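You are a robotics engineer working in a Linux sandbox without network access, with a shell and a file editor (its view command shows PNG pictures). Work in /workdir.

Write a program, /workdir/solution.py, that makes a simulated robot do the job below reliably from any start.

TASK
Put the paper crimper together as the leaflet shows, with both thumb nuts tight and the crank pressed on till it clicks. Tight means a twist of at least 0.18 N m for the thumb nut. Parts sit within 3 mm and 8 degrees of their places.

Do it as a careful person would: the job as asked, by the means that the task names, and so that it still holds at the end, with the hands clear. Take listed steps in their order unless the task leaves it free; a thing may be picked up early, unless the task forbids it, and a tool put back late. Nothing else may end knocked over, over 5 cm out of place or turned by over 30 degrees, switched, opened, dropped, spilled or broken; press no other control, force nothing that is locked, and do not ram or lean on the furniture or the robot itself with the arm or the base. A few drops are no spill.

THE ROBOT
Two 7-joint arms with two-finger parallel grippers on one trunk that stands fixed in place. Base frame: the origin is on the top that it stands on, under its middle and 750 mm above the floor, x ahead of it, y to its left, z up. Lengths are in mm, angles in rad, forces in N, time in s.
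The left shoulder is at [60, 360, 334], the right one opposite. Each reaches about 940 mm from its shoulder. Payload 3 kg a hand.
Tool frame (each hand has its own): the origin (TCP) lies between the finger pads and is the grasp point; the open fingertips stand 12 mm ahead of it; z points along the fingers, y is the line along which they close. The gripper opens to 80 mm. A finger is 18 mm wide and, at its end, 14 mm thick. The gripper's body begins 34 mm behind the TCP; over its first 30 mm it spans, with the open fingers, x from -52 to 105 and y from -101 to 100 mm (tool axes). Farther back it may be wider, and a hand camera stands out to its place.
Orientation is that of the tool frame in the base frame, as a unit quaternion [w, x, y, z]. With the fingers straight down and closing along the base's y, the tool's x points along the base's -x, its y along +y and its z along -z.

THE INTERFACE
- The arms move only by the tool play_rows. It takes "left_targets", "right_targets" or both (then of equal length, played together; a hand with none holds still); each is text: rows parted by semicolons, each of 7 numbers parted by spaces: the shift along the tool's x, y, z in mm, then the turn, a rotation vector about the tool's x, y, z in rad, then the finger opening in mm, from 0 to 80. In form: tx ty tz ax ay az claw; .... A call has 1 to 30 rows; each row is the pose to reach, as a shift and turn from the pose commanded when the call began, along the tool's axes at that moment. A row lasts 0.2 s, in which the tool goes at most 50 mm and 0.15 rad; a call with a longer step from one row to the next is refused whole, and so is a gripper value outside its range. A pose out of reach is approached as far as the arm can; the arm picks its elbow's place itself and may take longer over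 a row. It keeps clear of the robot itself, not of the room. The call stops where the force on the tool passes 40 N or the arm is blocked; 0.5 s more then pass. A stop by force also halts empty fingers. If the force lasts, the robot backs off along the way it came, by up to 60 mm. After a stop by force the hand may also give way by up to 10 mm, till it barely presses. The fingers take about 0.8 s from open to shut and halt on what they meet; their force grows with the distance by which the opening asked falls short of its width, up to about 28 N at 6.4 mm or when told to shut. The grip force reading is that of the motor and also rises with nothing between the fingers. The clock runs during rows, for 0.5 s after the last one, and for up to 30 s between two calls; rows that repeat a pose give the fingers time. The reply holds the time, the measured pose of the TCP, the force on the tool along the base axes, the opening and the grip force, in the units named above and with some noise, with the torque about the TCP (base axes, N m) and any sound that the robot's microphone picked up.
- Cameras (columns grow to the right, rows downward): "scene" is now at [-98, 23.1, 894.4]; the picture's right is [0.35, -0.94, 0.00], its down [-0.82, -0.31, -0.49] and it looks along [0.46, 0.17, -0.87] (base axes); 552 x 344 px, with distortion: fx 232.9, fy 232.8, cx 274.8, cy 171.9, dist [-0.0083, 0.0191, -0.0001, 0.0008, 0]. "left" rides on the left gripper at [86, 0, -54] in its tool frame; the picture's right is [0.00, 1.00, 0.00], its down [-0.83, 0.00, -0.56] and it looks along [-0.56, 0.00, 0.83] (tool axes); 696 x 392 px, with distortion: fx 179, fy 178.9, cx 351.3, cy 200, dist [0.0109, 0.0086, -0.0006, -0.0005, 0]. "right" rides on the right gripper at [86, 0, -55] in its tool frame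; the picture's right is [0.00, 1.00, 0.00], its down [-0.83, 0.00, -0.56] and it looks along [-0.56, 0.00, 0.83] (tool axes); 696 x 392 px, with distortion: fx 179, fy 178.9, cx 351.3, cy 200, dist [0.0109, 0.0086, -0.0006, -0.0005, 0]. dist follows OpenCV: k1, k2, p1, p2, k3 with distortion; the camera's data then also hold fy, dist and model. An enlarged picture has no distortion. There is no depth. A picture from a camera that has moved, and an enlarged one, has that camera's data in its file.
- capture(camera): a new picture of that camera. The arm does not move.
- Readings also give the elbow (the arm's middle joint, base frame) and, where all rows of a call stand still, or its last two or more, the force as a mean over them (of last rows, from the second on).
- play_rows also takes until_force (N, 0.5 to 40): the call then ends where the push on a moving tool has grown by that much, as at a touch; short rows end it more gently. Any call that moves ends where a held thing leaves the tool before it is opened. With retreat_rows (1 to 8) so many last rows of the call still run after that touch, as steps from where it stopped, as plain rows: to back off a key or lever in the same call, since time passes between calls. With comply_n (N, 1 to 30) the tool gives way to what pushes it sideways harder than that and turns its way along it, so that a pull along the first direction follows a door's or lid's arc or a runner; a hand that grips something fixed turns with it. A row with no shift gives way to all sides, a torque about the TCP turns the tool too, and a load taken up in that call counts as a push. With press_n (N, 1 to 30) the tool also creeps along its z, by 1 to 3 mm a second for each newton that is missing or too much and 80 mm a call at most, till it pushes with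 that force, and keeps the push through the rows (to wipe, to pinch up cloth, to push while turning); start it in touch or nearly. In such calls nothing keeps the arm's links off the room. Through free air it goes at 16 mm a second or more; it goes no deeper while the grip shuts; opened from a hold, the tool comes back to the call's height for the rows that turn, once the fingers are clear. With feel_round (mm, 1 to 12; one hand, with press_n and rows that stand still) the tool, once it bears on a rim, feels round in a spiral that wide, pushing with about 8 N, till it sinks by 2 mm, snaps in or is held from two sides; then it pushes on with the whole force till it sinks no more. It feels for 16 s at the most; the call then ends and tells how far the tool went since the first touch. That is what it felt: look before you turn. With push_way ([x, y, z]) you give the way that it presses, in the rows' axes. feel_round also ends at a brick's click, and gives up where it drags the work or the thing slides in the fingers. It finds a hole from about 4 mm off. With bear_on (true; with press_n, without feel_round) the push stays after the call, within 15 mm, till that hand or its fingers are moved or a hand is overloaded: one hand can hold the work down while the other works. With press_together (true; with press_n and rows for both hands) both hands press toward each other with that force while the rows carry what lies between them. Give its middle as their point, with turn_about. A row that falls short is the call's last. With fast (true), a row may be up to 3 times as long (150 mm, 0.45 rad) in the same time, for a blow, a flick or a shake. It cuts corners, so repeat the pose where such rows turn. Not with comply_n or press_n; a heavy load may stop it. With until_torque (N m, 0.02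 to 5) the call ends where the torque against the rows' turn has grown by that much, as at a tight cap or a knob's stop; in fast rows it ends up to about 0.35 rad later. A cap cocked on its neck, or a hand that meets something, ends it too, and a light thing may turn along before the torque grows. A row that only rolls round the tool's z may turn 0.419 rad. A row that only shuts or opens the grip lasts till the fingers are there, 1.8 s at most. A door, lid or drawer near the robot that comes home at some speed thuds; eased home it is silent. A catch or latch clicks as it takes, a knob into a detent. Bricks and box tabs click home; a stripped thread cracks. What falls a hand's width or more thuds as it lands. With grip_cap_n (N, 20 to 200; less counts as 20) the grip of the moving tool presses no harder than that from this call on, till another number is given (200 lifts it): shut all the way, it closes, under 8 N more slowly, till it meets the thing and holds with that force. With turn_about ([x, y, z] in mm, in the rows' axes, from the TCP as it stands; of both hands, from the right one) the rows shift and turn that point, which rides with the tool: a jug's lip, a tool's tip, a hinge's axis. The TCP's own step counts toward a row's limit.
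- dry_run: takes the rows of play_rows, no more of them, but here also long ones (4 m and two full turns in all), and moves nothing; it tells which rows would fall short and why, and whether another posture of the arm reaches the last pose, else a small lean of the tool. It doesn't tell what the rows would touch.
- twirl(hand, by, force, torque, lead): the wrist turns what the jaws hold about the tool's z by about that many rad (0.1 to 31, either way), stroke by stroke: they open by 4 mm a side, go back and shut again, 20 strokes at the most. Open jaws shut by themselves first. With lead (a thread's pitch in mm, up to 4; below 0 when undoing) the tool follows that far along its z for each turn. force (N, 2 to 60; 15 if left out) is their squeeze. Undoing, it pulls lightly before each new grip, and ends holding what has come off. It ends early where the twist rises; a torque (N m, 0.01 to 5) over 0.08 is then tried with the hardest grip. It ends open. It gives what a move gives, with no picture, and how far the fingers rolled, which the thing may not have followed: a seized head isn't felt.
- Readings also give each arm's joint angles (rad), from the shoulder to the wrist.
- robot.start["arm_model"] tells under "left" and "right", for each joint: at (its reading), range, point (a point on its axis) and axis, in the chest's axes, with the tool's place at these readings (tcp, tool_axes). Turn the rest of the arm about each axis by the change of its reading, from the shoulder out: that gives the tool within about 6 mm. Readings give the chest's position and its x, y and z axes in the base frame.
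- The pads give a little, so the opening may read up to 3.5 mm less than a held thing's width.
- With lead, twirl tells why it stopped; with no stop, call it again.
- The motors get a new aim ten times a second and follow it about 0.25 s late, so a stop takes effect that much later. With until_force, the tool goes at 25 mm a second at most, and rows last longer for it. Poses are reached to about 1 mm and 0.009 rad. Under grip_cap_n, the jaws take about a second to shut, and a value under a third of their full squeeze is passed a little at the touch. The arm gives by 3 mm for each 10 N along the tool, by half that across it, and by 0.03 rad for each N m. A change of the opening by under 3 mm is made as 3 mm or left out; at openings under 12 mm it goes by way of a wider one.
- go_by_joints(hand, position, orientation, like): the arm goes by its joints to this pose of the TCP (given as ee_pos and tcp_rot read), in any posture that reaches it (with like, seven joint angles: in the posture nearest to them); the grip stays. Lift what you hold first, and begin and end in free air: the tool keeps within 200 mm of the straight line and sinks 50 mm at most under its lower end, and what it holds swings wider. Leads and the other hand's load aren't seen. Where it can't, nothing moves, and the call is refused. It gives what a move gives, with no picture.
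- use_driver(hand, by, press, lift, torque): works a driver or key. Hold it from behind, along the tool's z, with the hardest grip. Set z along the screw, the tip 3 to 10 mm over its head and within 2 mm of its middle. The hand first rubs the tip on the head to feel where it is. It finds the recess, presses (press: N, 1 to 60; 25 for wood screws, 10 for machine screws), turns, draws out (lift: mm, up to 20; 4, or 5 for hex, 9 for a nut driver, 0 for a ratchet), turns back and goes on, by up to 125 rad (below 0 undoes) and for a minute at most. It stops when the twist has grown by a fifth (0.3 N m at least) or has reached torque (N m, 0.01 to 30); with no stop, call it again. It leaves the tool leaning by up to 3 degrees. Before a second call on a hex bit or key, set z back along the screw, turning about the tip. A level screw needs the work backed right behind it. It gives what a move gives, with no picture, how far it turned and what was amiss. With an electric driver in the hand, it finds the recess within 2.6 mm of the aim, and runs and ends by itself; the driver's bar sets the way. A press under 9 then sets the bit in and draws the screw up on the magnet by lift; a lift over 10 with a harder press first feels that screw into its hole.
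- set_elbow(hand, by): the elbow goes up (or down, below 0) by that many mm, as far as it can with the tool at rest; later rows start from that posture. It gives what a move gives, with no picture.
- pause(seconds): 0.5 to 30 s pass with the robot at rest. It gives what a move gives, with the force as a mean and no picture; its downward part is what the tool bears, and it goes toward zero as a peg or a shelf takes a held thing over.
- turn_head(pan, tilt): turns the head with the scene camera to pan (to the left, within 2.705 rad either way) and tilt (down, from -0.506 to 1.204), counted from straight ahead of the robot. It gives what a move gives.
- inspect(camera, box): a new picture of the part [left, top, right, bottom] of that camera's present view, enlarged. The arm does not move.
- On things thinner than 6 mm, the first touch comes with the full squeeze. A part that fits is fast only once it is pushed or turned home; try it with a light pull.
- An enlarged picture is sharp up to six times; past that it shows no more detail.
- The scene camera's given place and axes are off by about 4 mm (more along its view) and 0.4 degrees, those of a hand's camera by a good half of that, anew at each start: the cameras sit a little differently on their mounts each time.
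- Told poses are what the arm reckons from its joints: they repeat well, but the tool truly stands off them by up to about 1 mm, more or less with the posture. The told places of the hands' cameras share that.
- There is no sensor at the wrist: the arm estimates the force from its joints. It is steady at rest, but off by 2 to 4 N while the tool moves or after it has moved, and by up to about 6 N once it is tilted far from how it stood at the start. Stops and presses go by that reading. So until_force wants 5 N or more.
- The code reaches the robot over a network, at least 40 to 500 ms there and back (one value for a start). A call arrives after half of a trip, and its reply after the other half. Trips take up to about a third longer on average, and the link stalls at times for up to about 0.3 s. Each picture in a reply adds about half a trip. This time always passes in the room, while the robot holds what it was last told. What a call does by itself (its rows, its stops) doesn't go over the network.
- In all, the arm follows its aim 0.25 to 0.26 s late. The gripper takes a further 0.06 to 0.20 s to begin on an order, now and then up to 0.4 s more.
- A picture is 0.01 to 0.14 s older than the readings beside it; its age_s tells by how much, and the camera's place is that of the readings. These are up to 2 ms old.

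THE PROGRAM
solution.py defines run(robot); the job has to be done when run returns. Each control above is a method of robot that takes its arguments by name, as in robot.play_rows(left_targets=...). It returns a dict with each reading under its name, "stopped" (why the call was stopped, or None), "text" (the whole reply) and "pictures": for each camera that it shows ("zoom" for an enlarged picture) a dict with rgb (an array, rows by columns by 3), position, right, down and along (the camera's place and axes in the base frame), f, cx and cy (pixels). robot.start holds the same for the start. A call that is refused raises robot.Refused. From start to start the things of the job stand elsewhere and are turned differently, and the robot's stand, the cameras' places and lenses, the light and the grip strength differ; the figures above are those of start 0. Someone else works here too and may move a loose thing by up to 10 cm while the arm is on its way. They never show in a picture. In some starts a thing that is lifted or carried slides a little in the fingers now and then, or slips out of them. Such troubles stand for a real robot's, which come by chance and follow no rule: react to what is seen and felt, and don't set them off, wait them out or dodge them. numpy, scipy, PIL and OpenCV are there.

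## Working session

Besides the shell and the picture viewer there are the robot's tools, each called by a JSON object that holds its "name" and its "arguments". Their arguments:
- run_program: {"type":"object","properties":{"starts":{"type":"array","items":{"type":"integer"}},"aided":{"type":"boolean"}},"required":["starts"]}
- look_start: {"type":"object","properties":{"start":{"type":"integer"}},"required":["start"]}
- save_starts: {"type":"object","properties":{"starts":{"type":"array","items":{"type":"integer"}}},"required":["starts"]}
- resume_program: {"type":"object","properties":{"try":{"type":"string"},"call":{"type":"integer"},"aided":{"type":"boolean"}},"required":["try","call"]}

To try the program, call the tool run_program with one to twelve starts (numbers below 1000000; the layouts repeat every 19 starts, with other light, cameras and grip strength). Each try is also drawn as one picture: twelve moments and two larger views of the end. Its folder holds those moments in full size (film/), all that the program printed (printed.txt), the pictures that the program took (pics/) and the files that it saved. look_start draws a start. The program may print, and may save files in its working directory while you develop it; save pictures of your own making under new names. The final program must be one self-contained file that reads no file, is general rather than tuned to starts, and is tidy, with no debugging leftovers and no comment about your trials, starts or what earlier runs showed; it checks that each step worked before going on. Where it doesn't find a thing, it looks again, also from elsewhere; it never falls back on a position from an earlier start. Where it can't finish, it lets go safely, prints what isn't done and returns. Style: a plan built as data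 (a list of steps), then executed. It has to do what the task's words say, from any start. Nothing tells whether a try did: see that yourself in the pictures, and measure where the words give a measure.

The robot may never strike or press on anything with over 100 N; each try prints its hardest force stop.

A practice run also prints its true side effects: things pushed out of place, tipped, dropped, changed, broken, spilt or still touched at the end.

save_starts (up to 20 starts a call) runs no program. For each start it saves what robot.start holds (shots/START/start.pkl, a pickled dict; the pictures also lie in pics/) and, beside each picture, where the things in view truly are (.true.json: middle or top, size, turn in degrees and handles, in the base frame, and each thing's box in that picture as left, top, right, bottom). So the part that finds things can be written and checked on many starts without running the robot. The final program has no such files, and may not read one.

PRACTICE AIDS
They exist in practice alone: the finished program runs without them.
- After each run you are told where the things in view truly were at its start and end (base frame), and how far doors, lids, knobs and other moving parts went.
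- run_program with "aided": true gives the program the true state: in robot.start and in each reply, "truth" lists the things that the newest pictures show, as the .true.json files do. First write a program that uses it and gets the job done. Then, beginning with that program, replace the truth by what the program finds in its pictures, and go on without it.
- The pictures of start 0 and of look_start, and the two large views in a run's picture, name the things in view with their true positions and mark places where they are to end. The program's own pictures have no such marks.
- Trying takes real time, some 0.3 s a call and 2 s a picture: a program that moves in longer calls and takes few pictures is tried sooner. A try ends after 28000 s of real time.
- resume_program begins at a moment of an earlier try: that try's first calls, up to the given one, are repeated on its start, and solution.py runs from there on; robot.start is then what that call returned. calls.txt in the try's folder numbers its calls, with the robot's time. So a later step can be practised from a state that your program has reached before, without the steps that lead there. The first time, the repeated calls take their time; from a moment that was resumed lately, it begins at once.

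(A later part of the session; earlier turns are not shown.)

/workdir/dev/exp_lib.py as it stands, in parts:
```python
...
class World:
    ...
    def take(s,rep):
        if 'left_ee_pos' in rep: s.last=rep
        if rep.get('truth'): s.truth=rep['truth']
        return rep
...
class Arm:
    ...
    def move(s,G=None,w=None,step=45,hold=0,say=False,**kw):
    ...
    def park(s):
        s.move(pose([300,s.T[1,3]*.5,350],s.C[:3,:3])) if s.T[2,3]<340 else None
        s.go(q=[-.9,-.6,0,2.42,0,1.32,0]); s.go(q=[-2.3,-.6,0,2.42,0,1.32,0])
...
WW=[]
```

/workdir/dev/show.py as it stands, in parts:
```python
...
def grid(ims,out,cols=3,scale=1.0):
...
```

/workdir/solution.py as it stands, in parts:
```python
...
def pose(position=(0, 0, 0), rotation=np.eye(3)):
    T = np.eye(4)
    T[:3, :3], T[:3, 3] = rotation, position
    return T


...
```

{"name": "run_program", "arguments": {"starts": [7], "aided": true}}

```text
start 7: the program ran to its end; ended at 278 s after 175 calls; force stops 4, the hardest at 41 N; side effects: none; picture: runs/011_start7/film.png
truly, at the start (base frame, mm): crimper base middle [304.0, 35.0, 38.0], turned -91.0 degrees; idler roller middle [241.0, 324.0, 30.0], turned -54.0 degrees; drive roller middle [300.0, 205.0, 38.0], turned -18.0 degrees; spacer sleeve middle [230.0, -248.0, 26.0], turned 65.0 degrees; spacer sleeve middle [239.0, -187.0, 26.0], turned 26.0 degrees; bridge plate middle [360.0, 245.0, 22.0], turned -90.0 degrees; thumb nut middle [385.0, -124.0, 13.0], turned 171.0 degrees; thumb nut middle [277.0, -131.0, 13.0], turned 4.0 degrees; crank middle [383.0, -235.0, 14.0], turned -46.0 degrees; glue nozzle middle [530.0, -395.0, 169.0], turned to 120.0 degrees (shut 0.0, open 120.0); glue bottle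 collar middle [530.0, -395.0, 150.0], turned -128.0 degrees; glue bottle middle [530.0, -395.0, 78.0], turned -128.0 degrees; crimper leaflet middle [542.0, 88.0, 133.0], turned -94.0 degrees; narrow three-petal cone middle [650.0, -360.0, 27.0], its own corners [[624.0, -332.0, 2.0], [638.0, -398.0, 2.0], [675.0, -388.0, 2.0], [680.0, -333.0, 1.0]], 67% lying open; wide three-petal cone middle [650.0, -460.0, 18.0], its own corners [[614.0, -426.0, 16.0], [622.0, -500.0, 9.0], [641.0, -500.0, 30.0], [675.0, -454.0, 3.0]], 52% lying open; orange middle [696.0, -576.0, 106.0], turned -41.0 degrees
truly, at the end (base frame, mm): crimper base middle [304.0, 35.0, 38.0], turned -91.0 degrees; idler roller middle [241.0, 324.0, 30.0], turned -54.0 degrees; drive roller middle [309.0, 270.0, 38.0], turned -18.0 degrees; spacer sleeve middle [302.0, -28.0, 36.0], turned 47.0 degrees; bridge plate middle [360.0, 245.0, 22.0], turned -90.0 degrees; thumb nut middle [283.0, -132.0, 13.0], turned 4.0 degrees; crank middle [392.0, -236.0, 14.0], turned -45.0 degrees; fittings board middle [309.0, -171.0, 12.0], turned -84.0 degrees; crimper leaflet middle [551.0, 89.0, 133.0], turned -92.0 degrees; roller board middle [315.0, 245.0, 11.0], turned -90.0 degrees; glue bottle collar middle [530.0, -395.0, 150.0], turned -128.0 degrees; glue nozzle middle [530.0, -395.0, 169.0], turned to 120.0 degrees (shut 0.0, open 120.0); glue bottle middle [530.0, -395.0, 78.0], turned -128.0 degrees
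truly, parts that move: glue nozzle turns from 0 (shut) to 120 (open) degrees: 120 at the start, 120 to 120 on the way, 120 at the end
] w 44.1 0.0 t 260.7  ['stops so far: 3, the hardest at 41 N']
l move [ 273.6 -129.9   34.1] err [-0.61 -0.29 10.58] [ 0.    0.   -0.02] F [2.1, 0.8, 0.2] T [-0.04, 0.23, -0.02] w 44.1 0.2 t 262.0 stopped in row 2 (left hand): the force on the tool passed its limit at 40 N (the readings are from after the stop); the commanded pose is now the measured one ['stops so far: 4, the hardest at 41 N', 'stopped in row 2 (left hand): the force on the tool passed its limit at 40 N (the readings are from after the stop); the commanded pose is now the measured one']
l grip [ 273.6 -129.9   34.2]  F [2.1, 0.8, 0.0] T [-0.05, 0.24, -0.03] w 0.0 28.4 t 263.5  ['stops so far: 4, the hardest at 41 N']
l move [ 274.1 -129.4  142.3] err [-0.11  0.21 -1.22] [-0.07 -0.09 -0.02] F [1.6, 2.1, -1.5] T [-0.17, 0.15, 0.17] w 0.0 28.2 t 264.9  ['stops so far: 4, the hardest at 41 N']
l move [303.9 -28.5 123.5] err [ 0.79  0.6  -0.72] [-0.16 -0.16 -0.02] F [2.2, -1.0, 0.1] T [0.29, -0.11, -0.02] w 0.0 28.3 t 266.5  ['stops so far: 4, the hardest at 41 N']
held [ 0.22  0.62 26.68] [-0.1   0.89 26.65] [304.86 -28.69  96.86] lean 2.15 yaw -6.59 0.1530255587756462
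base [303.83  36.4   -0.9 ] lean 0.23 yaw -91.00
l move [301.6 -26.5 104.4] err [-0.53  0.81 -0.4 ] [-0.05 -0.15 -0.02] F [4.5, -0.7, 1.0] T [0.22, 0.56, 0.1] w 0.0 28.2 t 268.4  ['stops so far: 4, the hardest at 41 N']
l go [301.7 -26.9 104.5] err [-0.43  0.41 -0.3 ] [-0.05 -0.15 -0.02] F [4.3, -0.8, 0.9] T [0.21, 0.53, 0.12] w 0.0 28.8 t 269.3  ['stops so far: 4, the hardest at 41 N']
l move [302.3 -26.9  87.3] err [0.17 0.41 0.5 ] [-0.05 -0.15 -0.02] F [3.2, -0.5, 0.5] T [-0.03, 0.1, 0.14] w 0.0 27.9 t 273.7  ['stops so far: 4, the hardest at 41 N']
   at height -13.500269666106746
   TRUE [('crimper base', [304.0, 35.0, 38.0], -91.0, 0, None), ('thumb nut', [317.0, 82.0, 23.0], 21.0, 180, None), ('thumb nut', [283.0, -132.0, 13.0], 4.0, 0, None)]
l twirl [302.4 -26.9  87.3]  F [2.9, -0.5, 1.2] T [0.0, 0.22, 0.18] w 0.0 28.1 t 276.3 the jaws are shut, and hold nothing ['stops so far: 4, the hardest at 41 N', 'fingers rolled: 0.0', 'strokes: 0', 'stopped: the jaws are shut, and hold nothing']
   TRUE [('crimper base', [304.0, 35.0, 38.0], -91.0, 0, None), ('thumb nut', [317.0, 82.0, 23.0], 21.0, 180, None), ('thumb nut', [283.0, -132.0, 13.0], 4.0, 0, None)]
l move [302.  -27.7 156.6] err [-0.4 -0.8 -0.7] [-0.24 -0.08  0.  ] F [1.8, 1.4, 0.1] T [-0.19, 0.34, -0.08] w 44.4 0.0 t 277.9  ['stops so far: 4, the hardest at 41 N']
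```

```bash
cd /workdir; sed "s/\['stops so far[^']*'\]//" runs/011_start7/printed.txt | cut -c1-330
```

```text
eye right [ 1.82 -0.73  1.03 -0.37  0.3   0.05] base [304.12  35.37  -0.59] lean 0.25 yaw -90.63 support [np.float64(0.76), np.float64(0.79), np.float64(0.73)] 0.7748353818020394
   single [304.13  34.65   0.3 ] lean 0.14 yaw -90.71
   single [304.21  35.47  -0.63] lean 0.28 yaw -90.62
   single [303.79  35.85   0.23] lean 0.64 yaw -90.38
idler roller [241.48 323.9    6.14] lean 0.42 yaw -53.46 0.9030806364514867
r move [241.3 324.2 121.2] err [-0.18  0.3  56.06] [  0.25  -0.06 -10.91] F [-0.7, 0.1, 0.9] T [0.04, -0.11, 0.05] w 64.0 0.1 t 29.3  ["right hand out of reach, approached as far as the arm can: row 1 (row 1: the arm would meet the robot's body; short by 28.0 mm and 0.087 rad)"]
r move [241.2 324.  119.6] err [-0.28  0.1  79.46] [  0.25  -0.06 -10.91] F [-0.4, -0.2, 0.6] T [0.09, -0.07, 0.13] w 64.0 0.0 t 30.3  ["right hand out of reach, approached as far as the arm can: row 1 (row 1: the arm would meet the robot's body; short by 13.0 mm and 0.035 rad)"]
r grip [241.1 324.1 119.8]  F [-0.9, 0.0, 1.3] T [0.02, -0.09, 0.12] w 0.0 28.2 t 32.0  
r move [240.7 323.9 129.7] err [ -0.78   0.   -30.44] [ 0.25 -0.06 -8.08] F [-0.6, -0.4, 0.2] T [-0.02, -0.05, -0.01] w 0.0 27.7 t 33.0  ['right hand out of reach, approached as far as the arm can: row 1 (row 1: the arm would meet the other arm; short by 10.0 mm and 0.052 rad)']
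r move [304.9  55.7 126.8] err [ 0.53 -0.42  1.8 ] [ 0.    0.16 -0.02] F [0.1, 0.0, 1.1] T [0.0, 0.04, 0.01] w 0.0 28.8 t 35.2  
held [  0.68  -0.22 113.66] [  1.86   0.2  113.68] [304.36  53.84  13.12] lean 1.39 yaw -53.84 0.053043146277001976
base [304.27  34.8   -0.61] lean 0.20 yaw -90.67
r go [307.   55.1 151.7] err [-0.07 -0.05 -0.56] [-0.33 -0.09  0.14] F [0.2, 0.4, 0.7] T [0.03, 0.01, -0.02] w 0.0 28.1 t 38.3  
dx 2.0
r move [307.3  55.3 142. ] err [ 0.23  0.15 -0.26] [-0.17 -0.1   0.14] F [-0.8, 0.7, 0.0] T [0.07, -0.25, 0.07] w 0.0 28.5 t 41.2  
base [304.46  34.77  -0.6 ] lean 0.14 yaw -90.70
r go [307.   55.2 152.2] err [ 0.23  0.07 -0.04] [-0.17 -0.1   0.14] F [-0.8, 0.2, 0.3] T [0.07, -0.16, -0.01] w 0.0 28.6 t 44.5  
dx 1.5
r move [307.1  55.3 142.4] err [0.33 0.17 0.16] [-0.17 -0.1   0.14] F [-0.9, -0.5, 0.5] T [0.1, -0.09, 0.16] w 0.0 28.2 t 47.5  
base [304.42  34.77  -0.59] lean 0.12 yaw -90.70
r go [306.6  55.1 152.4] err [ 0.38 -0.04  0.16] [-0.17 -0.1   0.14] F [-1.5, 0.1, -0.4] T [0.1, -0.1, 0.06] w 0.0 28.7 t 50.8  
dx 1.0
r move [306.   55.5 141.8] err [-0.22  0.36 -0.44] [-0.33 -0.09 -0.03] F [-0.2, 0.0, 1.1] T [0.02, -0.01, 0.13] w 0.0 28.3 t 53.5  
base [304.53  34.57  -0.61] lean 0.08 yaw -90.69
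r move [304.7  55.3 150.7] err [-0.63  0.35 -0.51] [-0.17 -0.1   0.14] F [-0.3, -1.2, 0.5] T [0.17, -0.02, 0.06] w 0.0 28.8 t 56.0  
r move [305.5  55.  127.3] err [0.17 0.05 0.09] [-0.17 -0.1   0.14] F [0.4, 0.1, 0.3] T [0.09, -0.05, 0.03] w 0.0 27.9 t 60.1  
   at height -1.910122702448625
r grip [305.5  55.  127.3]  F [0.5, 0.1, 0.3] T [0.11, -0.05, 0.01] w 59.8 0.1 t 61.9  
placed [-19.07  -0.13  14.07] lean 0.10 yaw 37.48 0.08099275644195283
   TRUE [('crimper base', [304.0, 35.0, 38.0], -91.0, 0, None), ('idler roller', [241.0, 324.0, 30.0], -54.0, 0, None), ('drive roller', [308.0, 267.0, 38.0], -19.0, 0, None), ('roller board', [315.0, 245.0, 11.0], -90.0, 0, None)]
drive roller [300.46 204.88   8.23] lean 2.41 yaw -15.78 0.07943242657835728
r move [300.7 205.   42.3] err [0.24 0.12 0.07] [-0.16  0.04  0.07] F [-0.2, 0.8, 0.2] T [0.07, -0.05, 0.08] w 63.7 0.1 t 70.3  
r grip [300.8 204.8  42.3]  F [-0.3, 0.8, 0.1] T [0.06, -0.05, 0.06] w 0.0 28.6 t 72.1  
r move [303.9  12.2 124.4] err [-0.32 -0.91 -0.46] [ 0.16 -0.32 -0.1 ] F [-0.4, 0.4, 1.0] T [0.06, 0.0, 0.03] w 0.0 28.9 t 75.2  
held [ 0.    0.36 34.07] [ 0.06  0.61 34.12] [303.48  12.24  90.28] lean 3.56 yaw 11.53 0.3216392062837252
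base [304.17  35.18  -0.6 ] lean 0.05 yaw -90.66
r go [304.5  15.5  88.4] err [-0.   -0.45 -0.14] [-0.03 -0.14  0.03] F [-0.1, -0.7, -0.9] T [0.18, -0.13, 0.09] w 0.0 27.9 t 77.9  
r move [304.7  16.5  79.7] err [0.2  0.55 0.16] [-0.03 -0.14  0.03] F [-0.1, 0.2, 0.7] T [0.12, -0.2, 0.12] w 0.0 29.1 t 79.9  
r move [304.6  15.6  71.3] err [ 0.1  -0.35 -0.24] [-0.1  -0.23 -0.05] F [0.1, 1.1, 1.5] T [-0.07, 0.07, 0.06] w 0.0 29.1 t 80.8  
r move [304.   16.5  49. ] err [-0.5   0.55  1.46] [-0.02 -0.14  0.11] F [0.2, 0.0, 1.5] T [0.08, -0.07, 0.01] w 0.0 0.1 t 85.2 stopped in row 17 (right hand): the force on the tool passed its limit at 40 N (the readings are from after the stop); the commanded pose is now the measured one ['stops so far: 1, the hardest at 40 N',
   at height -0.5433246676022208
r grip [304.6  16.1  48.4]  F [0.4, 0.5, 1.0] T [0.0, -0.11, 0.02] w 59.8 0.0 t 87.0  
r move [304.6  16.1 117.6] err [ 0.6 -0.4 -1.4] [ 0.   -0.   -0.16] F [-0.3, -0.4, 0.4] T [0.06, -0.04, 0.13] w 59.8 0.0 t 88.2  
placed [20.12 -0.54 16.4 ] lean 1.99 yaw 104.48 0.1557279465394154
   TRUE [('crimper base', [304.0, 35.0, 38.0], -91.0, 0, None), ('idler roller', [241.0, 324.0, 30.0], -54.0, 0, None), ('drive roller', [308.0, 267.0, 38.0], -19.0, 0, None), ('roller board', [315.0, 245.0, 11.0], -90.0, 0, None)]
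r move [300.1   7.1 349.5] err [ 0.1  -0.95 -0.5 ] [ 0.24  0.08 -0.16] F [-0.2, 0.0, 0.6] T [0.12, 0.04, -0.04] w 59.8 0.0 t 90.6  
r go [ 289.4 -650.6  420.4] err [-0.61 -0.22  0.43] [ 0.07  0.05 -0.12] F [-0.3, 0.2, 1.2] T [0.06, 0.01, 0.02] w 59.8 0.0 t 93.9  
r go [-187.2 -636.3  419.7] err [-0.11 -0.02 -0.27] [ 0.02  0.04 -0.05] F [0.3, 0.0, 1.8] T [0.12, 0.07, 0.04] w 59.8 0.0 t 97.0  
l go [365.5 568.9 420.2] err [-0.22 -0.07  0.27] [ 0.02 -0.14  0.18] F [0.1, 1.4, 0.5] T [-0.29, 0.03, -0.1] w 80.1 0.1 t 100.7  
l go [303.6  35.6 248.9] err [-0.57  0.42 -0.5 ] [-0.   -0.32  0.14] F [1.6, -0.2, 0.7] T [0.24, 0.34, 0.1] w 80.1 0.0 t 104.0  
l move [304.1  35.1 124.5] err [-0.07 -0.08  0.1 ] [-0.08 -0.24  0.26] F [1.5, 0.6, -1.6] T [-0.2, 0.22, 0.15] w 70.0 0.0 t 105.6  
l move [303.9  35.2 124.1] err [-0.27  0.02 -0.3 ] [-0.   -0.11  0.2 ] F [2.1, 2.5, -0.2] T [-0.31, 0.19, -0.07] w 70.0 0.1 t 109.2  
l move [303.8  35.1 124.7] err [-0.37 -0.08  0.3 ] [-0.14 -0.21  0.25] F [3.0, 2.5, 0.1] T [-0.21, 0.07, 0.03] w 70.0 0.0 t 112.0  
eye left [ 0.29 -0.95 -4.59 -0.42  0.02 -0.12] base [303.99  35.48  -0.84] lean 0.18 yaw -91.04 support [np.float64(0.7), np.float64(0.61), np.float64(0.6)] 0.7775952944832807
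   single [304.05  35.43  -0.6 ] lean 0.22 yaw -90.94
   single [304.79  35.34  -1.47] lean 0.02 yaw -90.96
   single [304.03  35.05   0.22] lean 0.56 yaw -91.36
l move [ 238.7 -186.8  120.8] err [-0.3  0.2 -0.7] [-0.05 -0.1  -0.16] F [2.4, 1.8, 1.8] T [-0.15, 0.46, 0.14] w 33.9 0.1 t 116.4  
l move [ 238.8 -186.8  121.3] err [-0.2  0.2 -0.2] [-0.15 -0.18 -0.34] F [2.8, -0.8, -0.1] T [0.17, 0.26, 0.04] w 33.9 0.0 t 118.3  
sleeve [ 240.35 -186.94    5.03] lean 0.09 yaw 26.00 0.907467448506274
l move [ 240.2 -187.    63.6] err [-0.15 -0.06  0.57] [-0.07 -0.09 -0.02] F [0.8, 0.8, 2.3] T [-0.15, 0.06, 0.11] w 33.9 0.2 t 120.1  
l move [ 239.8 -186.9   37.8] err [-0.55  0.04 -0.23] [ 0.    0.   -0.18] F [-0.4, -0.9, 2.5] T [0.0, -0.04, 0.0] w 33.9 0.0 t 121.3  
l grip [ 239.8 -186.8   37.9]  F [-0.4, -1.2, 2.6] T [0.01, -0.04, -0.01] w 16.8 37.1 t 122.9  
l move [ 239.9 -186.5  157.6] err [-0.45  0.44 -0.43] [ 0.    0.   -0.02] F [1.9, 0.5, -0.5] T [0.05, 0.03, 0.01] w 16.8 37.3 t 124.2  
l move [304.7 101.4 133.9] err [-0.9   0.88 -0.23] [ 0.    0.16 -0.02] F [3.5, -0.1, -0.1] T [0.06, 0.08, 0.23] w 16.8 36.9 t 126.4  
held [-0.18  0.48 32.87] [ 0.49  0.45 32.78] [305.06 101.88 101.12] lean 1.43 yaw 15.52 0.8461682918240924
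base [303.97  36.05  -0.84] lean 0.19 yaw -90.96
l move [304.  101.5 110.3] err [-0.57  0.14 -0.08] [0.09 0.01 0.15] F [2.9, 1.1, 1.9] T [-0.14, 0.13, 0.05] w 16.8 36.6 t 128.4  
l go [304.2 101.4 110.6] err [-0.37  0.04  0.22] [0.09 0.01 0.15] F [2.8, 1.1, 2.0] T [-0.13, 0.13, 0.05] w 16.8 37.1 t 129.4  
l move [305.  101.   97.7] err [ 0.43 -0.36  0.32] [-0.15 -0.08 -0.01] F [2.9, -1.5, 2.3] T [-0.19, 0.19, 0.05] w 16.4 36.8 t 132.0  
l move [305.3 100.5  56.4] err [ 0.73 -0.86 11.02] [0.09 0.01 0.15] F [1.2, 0.5, 2.2] T [-0.09, 0.16, -0.23] w 16.4 37.2 t 135.4 stopped in row 13 (left hand): the force on the tool changed by as much as was asked; the commanded pose now lies on the row's line, as far along as the tool got ['stops so far: 1, the hardest at 40 N'
   at height 9.01735620421665
l grip [305.3 101.6  56.3]  F [1.5, 1.1, 2.0] T [-0.02, 0.26, -0.17] w 32.2 0.1 t 136.7  
l move [304.3 101.7 135.4] err [-1.   1.2 -1. ] [-0.16  0.   -0.  ] F [1.6, -1.2, -1.0] T [0.18, 0.03, -0.15] w 32.2 0.1 t 137.9  
placed [-67.01   0.05  24.16] lean 6.14 yaw 106.57 0.486243865884706
   TRUE [('crimper base', [304.0, 35.0, 38.0], -91.0, 0, None), ('spacer sleeve', [230.0, -248.0, 26.0], 65.0, 0, None), ('spacer sleeve', [305.0, 99.0, 36.0], 20.0, 0, None)]
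l move [ 227.7 -247.   121.1] err [-2.3  1.  -0.4] [ 0.2   0.16 -0.05] F [0.9, -0.4, 0.9] T [0.13, 0.1, 0.01] w 32.2 0.1 t 140.7  
l move [ 228.4 -247.1  121.9] err [-1.6  0.9  0.4] [-0.16 -0.01 -0.51] F [1.7, 0.2, -0.5] T [-0.05, 0.1, 0.13] w 32.2 0.0 t 142.7  
sleeve [ 230.84 -248.25    4.99] lean 0.11 yaw 65.00 0.8909029041864867
l move [ 229.  -247.5   63.7] err [-1.84  0.75  0.71] [-0.16 -0.01 -0.18] F [1.9, 0.9, 0.4] T [0.0, 0.28, 0.03] w 32.2 0.0 t 144.3  
l move [ 229.1 -247.8   37.6] err [-1.74  0.45 -0.39] [-0.16 -0.01 -0.34] F [2.4, 0.5, 1.4] T [0.02, 0.16, 0.14] w 32.2 0.1 t 145.4  
l grip [ 229.2 -247.8   37.9]  F [2.3, 0.5, 1.6] T [0.02, 0.14, 0.12] w 17.1 37.0 t 146.8  
l move [ 229.3 -247.3  158.1] err [-1.54  0.95  0.11] [-0.16 -0.01 -0.18] F [2.1, 0.2, -0.5] T [0.09, 0.19, -0.18] w 17.1 37.6 t 148.2  
l move [302.5 -27.4 133.3] err [-0.81  1.44 -0.91] [-0.08 -0.08 -0.34] F [1.9, 0.8, 1.3] T [0.02, -0.05, 0.14] w 17.1 37.0 t 150.1  
held [-0.63  1.54 32.91] [-0.41  0.44 32.72] [302.98 -27.87 100.59] lean 1.84 yaw 54.20 0.8037115234306862
base [303.89  35.98  -0.87] lean 0.20 yaw -90.96
l move [301.2 -26.  110.2] err [-1.37  1.5  -0.19] [-0.3  -0.02 -0.33] F [2.2, 0.0, 2.1] T [-0.05, 0.19, 0.09] w 17.1 37.4 t 151.9  
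l go [302.4 -27.  110.4] err [-0.17  0.5   0.01] [-0.3  -0.02 -0.33] F [1.5, -0.3, 1.9] T [0.02, 0.29, 0.18] w 17.1 36.6 t 152.9  
l move [302.7 -27.4 106.6] err [0.13 0.1  9.21] [-0.22  0.06 -0.33] F [1.9, 0.8, 0.7] T [0.07, 0.06, 0.0] w 17.1 37.0 t 154.7 stopped in row 5 (left hand): the force on the tool changed by as much as was asked; the commanded pose now lies on the row's line, as far along as the tool got ['stops so far: 1, the hardest at 40 N', "s
l move [302.8 -27.5  95.4] err [ 0.23  0.   50.01] [-0.06  0.06 -0.01] F [0.6, 0.4, 3.7] T [-0.03, -0.03, 0.13] w 17.1 37.3 t 156.5 stopped in row 5 (left hand): the force on the tool changed by as much as was asked; the commanded pose now lies on the row's line, as far along as the tool got ['stops so far: 1, the hardest at 40 
   at height 48.015941711351715
l grip [302.8 -27.5  95.4]  F [0.6, -0.4, 2.7] T [-0.02, -0.02, 0.14] w 32.2 0.1 t 157.9  
l move [302.5 -27.6 175.5] err [-0.3 -0.1  0.1] [-0.16  0.    0.16] F [1.8, 0.6, 1.4] T [-0.07, 0.19, -0.23] w 32.2 0.1 t 159.0  
placed [64.49 -0.55 62.87] lean 1.09 yaw 145.48 0.1122175879799292
   TRUE [('crimper base', [304.0, 35.0, 38.0], -91.0, 0, None), ('spacer sleeve', [302.0, -28.0, 36.0], 47.0, 0, None), ('spacer sleeve', [305.0, 99.0, 36.0], 20.0, 0, None)]
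l move [298.8 -13.9 349.1] err [-1.2 -0.1 -0.9] [-0.16  0.    0.  ] F [1.7, 0.4, 1.3] T [-0.04, 0.04, -0.04] w 32.2 0.0 t 161.0  
l go [290.2 650.7 419.8] err [-0.08  0.72 -0.13] [ 0.03 -0.15  0.03] F [1.3, 0.1, -0.4] T [0.15, -0.04, -0.17] w 32.2 0.0 t 164.0  
l go [-187.3  635.6  420.2] err [-0.54 -0.55  0.27] [ 0.13  0.1  -0.29] F [1.3, 1.4, 1.1] T [-0.11, 0.15, 0.03] w 32.2 0.1 t 167.1  
r go [ 365.5 -568.8  419.6] err [-0.01  0.59 -0.37] [-0.13  0.25  0.09] F [-0.4, -0.7, 0.4] T [0.1, -0.04, 0.04] w 59.8 0.1 t 170.8  
r go [303.3  36.2 249.1] err [-0.59  0.22 -0.03] [-0.08  0.08 -0.18] F [0.1, -0.5, -0.1] T [0.16, -0.05, -0.02] w 59.8 0.1 t 174.3  
r move [360.5 245.3 133.4] err [0.5 0.3 0.4] [-0.08  0.22 -0.12] F [-0.9, 0.3, 1.0] T [0.0, -0.17, 0.04] w 44.1 0.1 t 176.5  
r move [359.6 245.3 133.3] err [-0.4  0.3  0.3] [-0.   -0.32  0.16] F [-1.0, -0.4, 0.9] T [-0.04, -0.1, 0.01] w 44.1 0.1 t 179.0  
bridge [360.48 244.27  17.96] lean 0.90 yaw -89.85 0.6139458930461007
r move [360.3 244.4  58.1] err [-0.18  0.13  0.64] [ 0.   -0.16 -0.15] F [-0.9, 0.0, 1.3] T [0.08, -0.1, -0.06] w 44.1 0.1 t 180.6  
r move [362.4 248.7  54.7] err [ 1.92  4.43 22.24] [1.3  1.14 0.34] F [-1.2, 0.4, 3.0] T [-0.08, -0.05, -0.06] w 44.1 0.4 t 182.0 stopped in row 2 (right hand): the force on the tool passed its limit at 41 N (the readings are from after the stop); the commanded pose is now the measured one ['stops so far: 2, the hardest at 41 N'
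r grip [362.5 248.4  54.5]  F [-1.3, 0.6, 1.1] T [-0.11, -0.17, 0.0] w 0.0 28.5 t 183.6  
r move [360.5 243.8 151.7] err [ 0.02 -0.47 -0.76] [ 0.08 -0.08 -0.23] F [0.5, 0.4, 0.3] T [-0.06, 0.02, 0.08] w 0.0 28.7 t 184.9  
r move [303.2  35.1 123.7] err [-1.1  -1.01 -0.43] [ 0.08 -0.57  0.14] F [-0.6, -0.1, 0.2] T [0.04, -0.08, 0.0] w 0.0 28.5 t 186.7  
held [ 4.95  1.33 36.47] [ 5.48  1.84 36.56] [301.68  29.69  87.12] lean 3.03 yaw -90.20 0.5571396943398533
base [304.1   36.04  -0.86] lean 0.20 yaw -90.72
r move [306.6  42.5 117.6] err [-0.9   0.01 -0.36] [-0.04 -0.15 -0.17] F [-0.1, -1.0, 0.4] T [0.27, -0.1, 0.03] w 0.0 28.4 t 188.6  
r go [307.5  42.5 118.3] err [0.   0.01 0.34] [-0.12 -0.23 -0.  ] F [0.2, -0.7, 0.3] T [0.17, -0.06, 0.04] w 0.0 29.0 t 189.6  
r move [307.7  42.8  87.5] err [ 0.2   0.31 -0.46] [-0.04 -0.15 -0.01] F [-0.8, -0.4, 0.3] T [0.05, -0.11, 0.09] w 0.0 28.6 t 195.4  
   at height -2.460267378082378
r grip [307.7  42.9  87.7]  F [-0.9, -0.4, 0.3] T [0.04, -0.13, 0.07] w 44.1 0.0 t 196.9  
r move [307.   42.  157.5] err [-0.5  -0.49 -0.46] [-0.12 -0.23 -0.17] F [-1.2, 0.2, 0.0] T [0.03, -0.1, -0.02] w 44.1 0.1 t 198.1  
placed [-1.11  0.07 49.9 ] lean 0.25 yaw -0.52 0.159831885045562
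   TRUE [('crimper base', [304.0, 35.0, 38.0], -91.0, 0, None), ('idler roller', [241.0, 324.0, 30.0], -54.0, 0, None), ('drive roller', [309.0, 270.0, 38.0], -18.0, 0, None), ('bridge plate', [360.0, 245.0, 22.0], -90.0, 0, None), ('roller board', [315.0, 245.0, 11.0], -90.0, 0, None)]
r move [300.1  20.2 350.3] err [ 0.1 -0.8  0.3] [ 0.13  0.01 -0.01] F [0.3, -0.5, -0.1] T [0.22, 0.1, 0.03] w 44.1 0.1 t 200.3  
r go [ 289.6 -650.2  420. ] err [-0.41  0.18  0.03] [ 0.08 -0.2  -0.12] F [0.3, 0.4, 0.3] T [0.07, -0.08, 0.08] w 44.1 0.0 t 203.9  
r go [-187.8 -636.   419.7] err [-0.71  0.28 -0.27] [-0.09 -0.01  0.31] F [-0.7, -0.4, 0.2] T [0.15, -0.03, 0.06] w 44.1 0.1 t 207.1  
l go [366.2 568.8 419.9] err [ 0.48 -0.17 -0.03] [ 0.24 -0.08 -0.18] F [1.3, 0.8, 1.4] T [-0.12, 0.13, 0.1] w 32.2 0.1 t 210.7  
l go [303.7  36.2 248.9] err [-0.4   0.16 -0.24] [-0.24 -0.08  0.14] F [1.9, -0.5, 1.7] T [0.19, 0.4, 0.24] w 32.2 0.1 t 214.1  
l move [ 385.4 -124.   106.4] err [0.4 0.  0.4] [0.15 0.06 0.2 ] F [3.5, 1.1, 1.9] T [-0.22, 0.25, 0.03] w 44.1 0.1 t 216.1  
l move [ 385.2 -124.1  106.4] err [ 0.2 -0.1  0.4] [0.   0.   0.14] F [2.6, -1.5, -1.0] T [0.26, 0.27, 0.07] w 44.1 0.2 t 218.2  
thumb nut [ 386.7  -123.99    3.64] lean 1.20 yaw 171.01 0.7885216292039108
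l move [ 386.9 -124.    53.1] err [ 0.2  -0.01  8.46] [ 0.01 -0.16  0.14] F [1.6, -0.1, 2.0] T [0.06, 0.31, -0.06] w 44.1 0.0 t 220.0 stopped in row 2 (left hand): the force on the tool passed its limit at 40 N (the readings are from after the stop); the commanded pose is now the measured one ['stops so far: 3, the hardest at 41
l move [ 386.5 -125.7   29.6] err [-0.2  -1.71  9.96] [-0.18  0.15 -0.18] F [-4.3, 3.8, 24.2] T [0.13, 0.32, -0.11] w 44.8 1.6 t 221.3  
l grip [ 387.4 -126.8   29.5]  F [-1.8, 2.4, 25.5] T [-0.08, 0.53, 0.0] w 24.8 37.7 t 222.9  
l move [ 386.7 -124.7  140. ] err [-0.   -0.71  0.36] [0.22 0.26 0.23] F [2.0, 0.3, -2.0] T [0.12, 0.04, 0.21] w 24.8 36.8 t 224.4  
l move [304.8 101.2 125.3] err [-0.53  0.02  1.24] [ 0.08  0.24 -0.02] F [0.6, 0.7, -0.7] T [0.09, -0.18, 0.18] w 24.8 37.0 t 226.4  
held [ 2.98 -0.   25.85] [ 1.08  0.61 25.49] [305.32 102.31  99.81] lean 1.08 yaw 160.21 0.7172003834632297
base [303.93  35.73  -0.87] lean 0.22 yaw -91.13
l move [305.4  99.7 105.1] err [-0.03  0.15  1.57] [ 0.16 -0.06 -0.02] F [2.0, 0.8, -0.4] T [0.04, 0.16, 0.03] w 24.8 36.8 t 228.2  
l go [305.2  99.5 103.4] err [-0.23 -0.05 -0.13] [ 0.16 -0.06 -0.02] F [2.3, 0.7, -0.2] T [0.03, 0.2, 0.11] w 24.8 36.8 t 229.2  
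l move [305.   99.5  99.3] err [-0.43 -0.05 13.77] [ 0.16 -0.06 -0.02] F [2.3, 0.4, 1.2] T [-0.05, 0.12, 0.14] w 24.8 36.9 t 231.3 stopped in row 6 (left hand): the force on the tool changed by as much as was asked; the commanded pose now lies on the row's line, as far along as the tool got ['stops so far: 3, the hardest at 41 N
   at height -0.22986222490246178
   TRUE [('crimper base', [304.0, 35.0, 38.0], -91.0, 0, None), ('thumb nut', [305.0, 102.0, 82.0], 158.0, 2, None), ('thumb nut', [284.0, -132.0, 13.0], 4.0, 0, None)]
l twirl [304.8  99.9  95.5]  F [4.3, -0.8, 1.7] T [0.13, 0.23, 0.17] w 0.0 22.0 t 253.6 the grip shut on nothing ['stops so far: 3, the hardest at 41 N', 'fingers rolled: 2.443', 'strokes: 2', 'stopped: the grip shut on nothing']
   TRUE [('crimper base', [304.0, 35.0, 38.0], -91.0, 0, None), ('thumb nut', [317.0, 82.0, 23.0], 21.0, 180, None), ('thumb nut', [284.0, -132.0, 13.0], 4.0, 0, None)]
l move [304.9  99.5 166. ] err [ 0.1 -0.4  0.5] [-0.2  -0.16  0.11] F [0.2, -0.1, -0.4] T [0.07, -0.05, -0.08] w 44.1 0.1 t 255.1  
l move [ 276.8 -131.1  106.5] err [-0.2 -0.1  0.5] [ 0.16 -0.2   0.2 ] F [1.1, 2.3, 0.7] T [-0.19, 0.29, 0.19] w 44.1 0.0 t 257.2  
l move [ 277.  -130.8  106.3] err [0.  0.2 0.3] [-0.15 -0.18 -0.18] F [3.7, 0.6, 1.6] T [0.03, -0.01, 0.08] w 44.1 0.1 t 259.1  
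thumb nut [ 274.21 -129.61    7.52] lean 1.66 yaw 4.03 0.1190840880484373
l move [ 274.9 -129.9   49.9] err [ 0.69 -0.29  1.38] [-0.15 -0.18  0.14] F [2.4, 0.1, 0.7] T [0.04, 0.25, -0.02] w 44.1 0.0 t 260.7  
l move [ 273.6 -129.9   34.1] err [-0.61 -0.29 10.58] [ 0.    0.   -0.02] F [2.1, 0.8, 0.2] T [-0.04, 0.23, -0.02] w 44.1 0.2 t 262.0 stopped in row 2 (left hand): the force on the tool passed its limit at 40 N (the readings are from after the stop); the commanded pose is now the measured one ['stops so far: 4, the hardest at 41
l grip [ 273.6 -129.9   34.2]  F [2.1, 0.8, 0.0] T [-0.05, 0.24, -0.03] w 0.0 28.4 t 263.5  
l move [ 274.1 -129.4  142.3] err [-0.11  0.21 -1.22] [-0.07 -0.09 -0.02] F [1.6, 2.1, -1.5] T [-0.17, 0.15, 0.17] w 0.0 28.2 t 264.9  
l move [303.9 -28.5 123.5] err [ 0.79  0.6  -0.72] [-0.16 -0.16 -0.02] F [2.2, -1.0, 0.1] T [0.29, -0.11, -0.02] w 0.0 28.3 t 266.5  
held [ 0.22  0.62 26.68] [-0.1   0.89 26.65] [304.86 -28.69  96.86] lean 2.15 yaw -6.59 0.1530255587756462
base [303.83  36.4   -0.9 ] lean 0.23 yaw -91.00
l move [301.6 -26.5 104.4] err [-0.53  0.81 -0.4 ] [-0.05 -0.15 -0.02] F [4.5, -0.7, 1.0] T [0.22, 0.56, 0.1] w 0.0 28.2 t 268.4  
l go [301.7 -26.9 104.5] err [-0.43  0.41 -0.3 ] [-0.05 -0.15 -0.02] F [4.3, -0.8, 0.9] T [0.21, 0.53, 0.12] w 0.0 28.8 t 269.3  
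l move [302.3 -26.9  87.3] err [0.17 0.41 0.5 ] [-0.05 -0.15 -0.02] F [3.2, -0.5, 0.5] T [-0.03, 0.1, 0.14] w 0.0 27.9 t 273.7  
   at height -13.500269666106746
   TRUE [('crimper base', [304.0, 35.0, 38.0], -91.0, 0, None), ('thumb nut', [317.0, 82.0, 23.0], 21.0, 180, None), ('thumb nut', [283.0, -132.0, 13.0], 4.0, 0, None)]
l twirl [302.4 -26.9  87.3]  F [2.9, -0.5, 1.2] T [0.0, 0.22, 0.18] w 0.0 28.1 t 276.3 the jaws are shut, and hold nothing ['stops so far: 4, the hardest at 41 N', 'fingers rolled: 0.0', 'strokes: 0', 'stopped: the jaws are shut, and hold nothing']
   TRUE [('crimper base', [304.0, 35.0, 38.0], -91.0, 0, None), ('thumb nut', [317.0, 82.0, 23.0], 21.0, 180, None), ('thumb nut', [283.0, -132.0, 13.0], 4.0, 0, None)]
l move [302.  -27.7 156.6] err [-0.4 -0.8 -0.7] [-0.24 -0.08  0.  ] F [1.8, 1.4, 0.1] T [-0.19, 0.34, -0.08] w 44.4 0.0 t 277.9  
```

View /workdir/runs/011_start7/film.png

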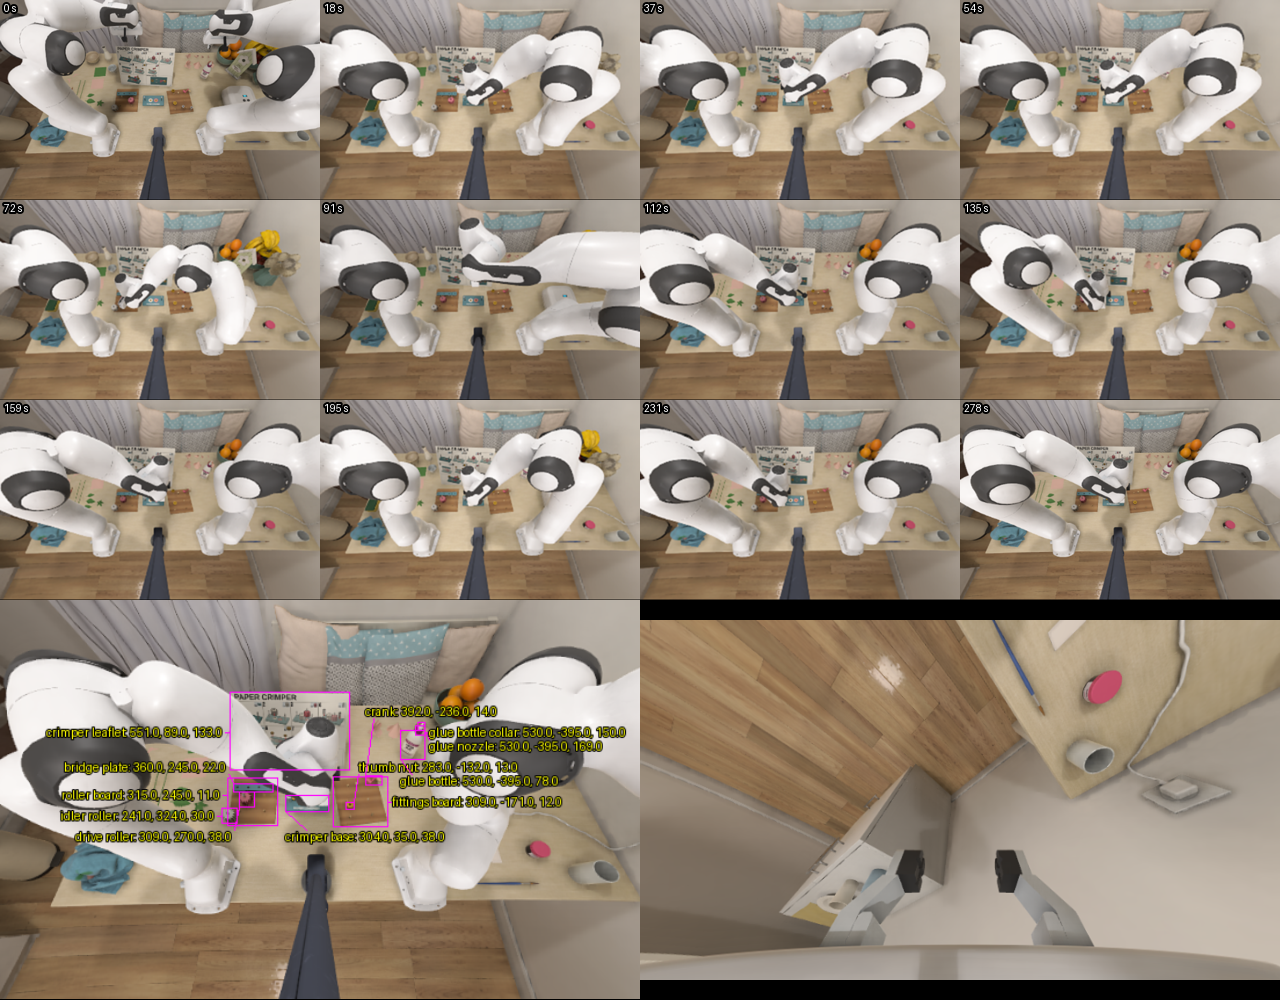

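```bash
cd /workdir; cat dev/show.py; python3 - <<'E'
import pickle,sys
sys.path.insert(0,'dev')
from show import grid
L=pickle.load(open('runs/007_start9/log.pkl','rb'))
T=[z for z in L if z['tag']=='tile']
print([(z['rgb'].shape,z['f']) for z in T], T[0].keys())
grid([T[i]['rgb'] for i in (3,4,5,0,1,2)],'dev/m1.png',3,1)
E
```

```text
import sys,pickle
from PIL import Image
import numpy as np
def grid(ims,out,cols=3,scale=1.0):
    ims=[Image.fromarray(i) for i in ims]
    if scale!=1: ims=[i.resize((int(i.width*scale),int(i.height*scale)),Image.LANCZOS) for i in ims]
    w=max(i.width for i in ims);h=max(i.height for i in ims)
    rows=(len(ims)+cols-1)//cols
    W=Image.new('RGB',(w*cols,h*rows))
    for k,i in enumerate(ims): W.paste(i,((k%cols)*w,(k//cols)*h))
    W.save(out)
[((347, 552, 3), 1218.1), ((347, 552, 3), 1230.2), ((347, 552, 3), 1232.0), ((347, 552, 3), 1228.4), ((347, 552, 3), 1220.7), ((347, 552, 3), 1232.0)] dict_keys(['position', 'right', 'down', 'along', 'f', 'cx', 'cy', 'age_s', 'rgb', 'tag', 'side', 'truth'])
```

View /workdir/dev/m1.png

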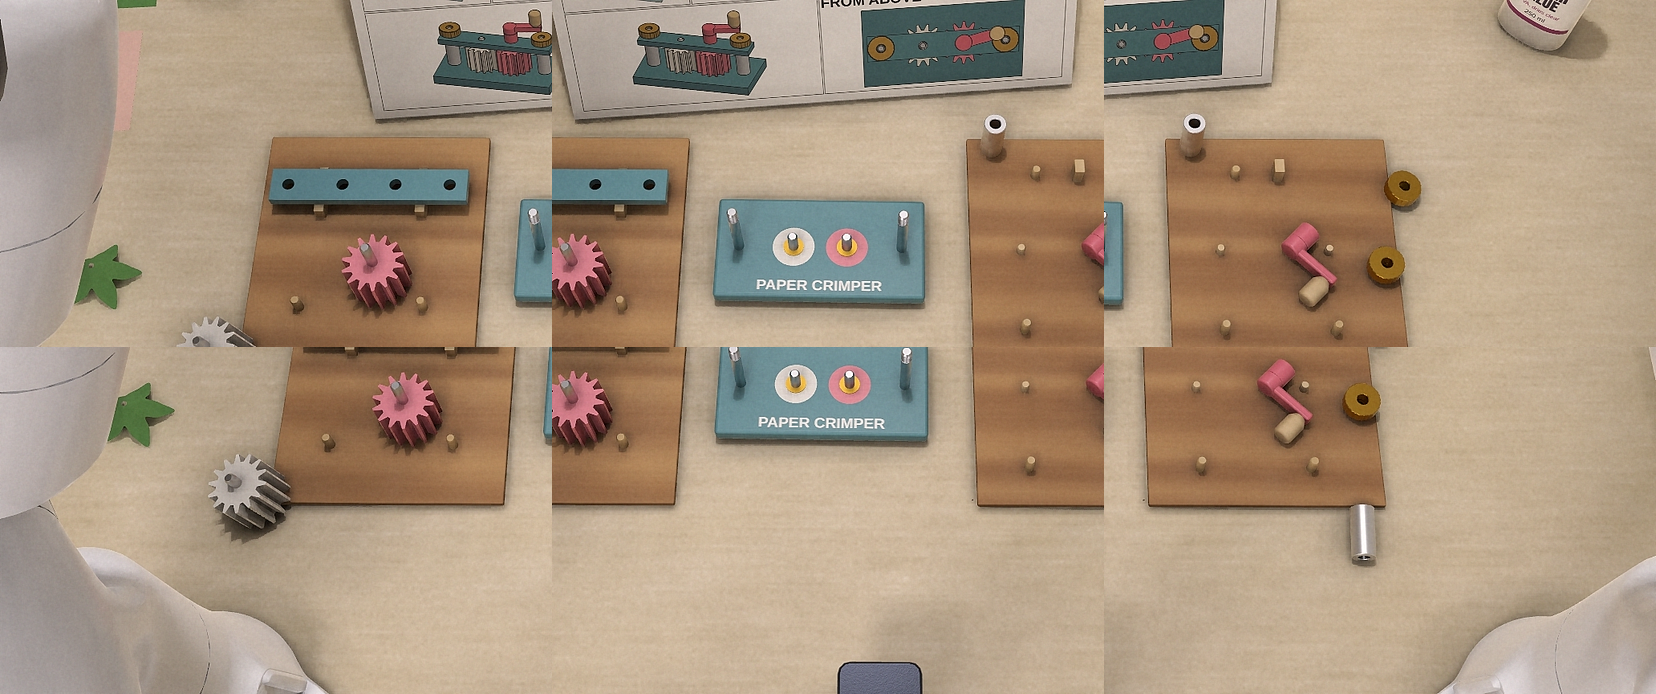

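```bash
cd /workdir; cat > dev/exp4.py <<'E'
def main(robot):
    W=World(robot); WW.append(W); L=Arm(W,'left');R=Arm(W,'right')
    for a in (L,R): a.move(pose([*a.T[:2,3],345],a.T[:3,:3]))
    L.park();R.park()
    W.take(robot.turn_head(pan=0.0,tilt=1.15))
    cam=W.take(robot.capture(camera='scene'))['pictures']['scene']; T=W.truth
    W.log.append(dict(cam,tag='full',truth=T))
    A=np.c_[cam['right'],cam['down'],cam['along']]
    size=np.array(cam['rgb'].shape[1::-1]); h=size/2*cam['f']/1230
    for x in (200,380):
        for y in (320,30,-260):
            d=(np.array([x,y,0])-cam['position'])@A; c=cam['f']*d[:2]/d[2]+[cam['cx'],cam['cy']]
            z=W.take(robot.inspect(camera='scene',box=[int(round(v)) for v in (*(c-h),*(c+h))]))
            W.log.append(dict(z['pictures']['zoom'],tag='tile',truth=z.get('truth')))
E
cat src/10* src/20* src/30* src/50* dev/exp_lib.py dev/exp4.py > solution.py
```

```text
(no output)
```

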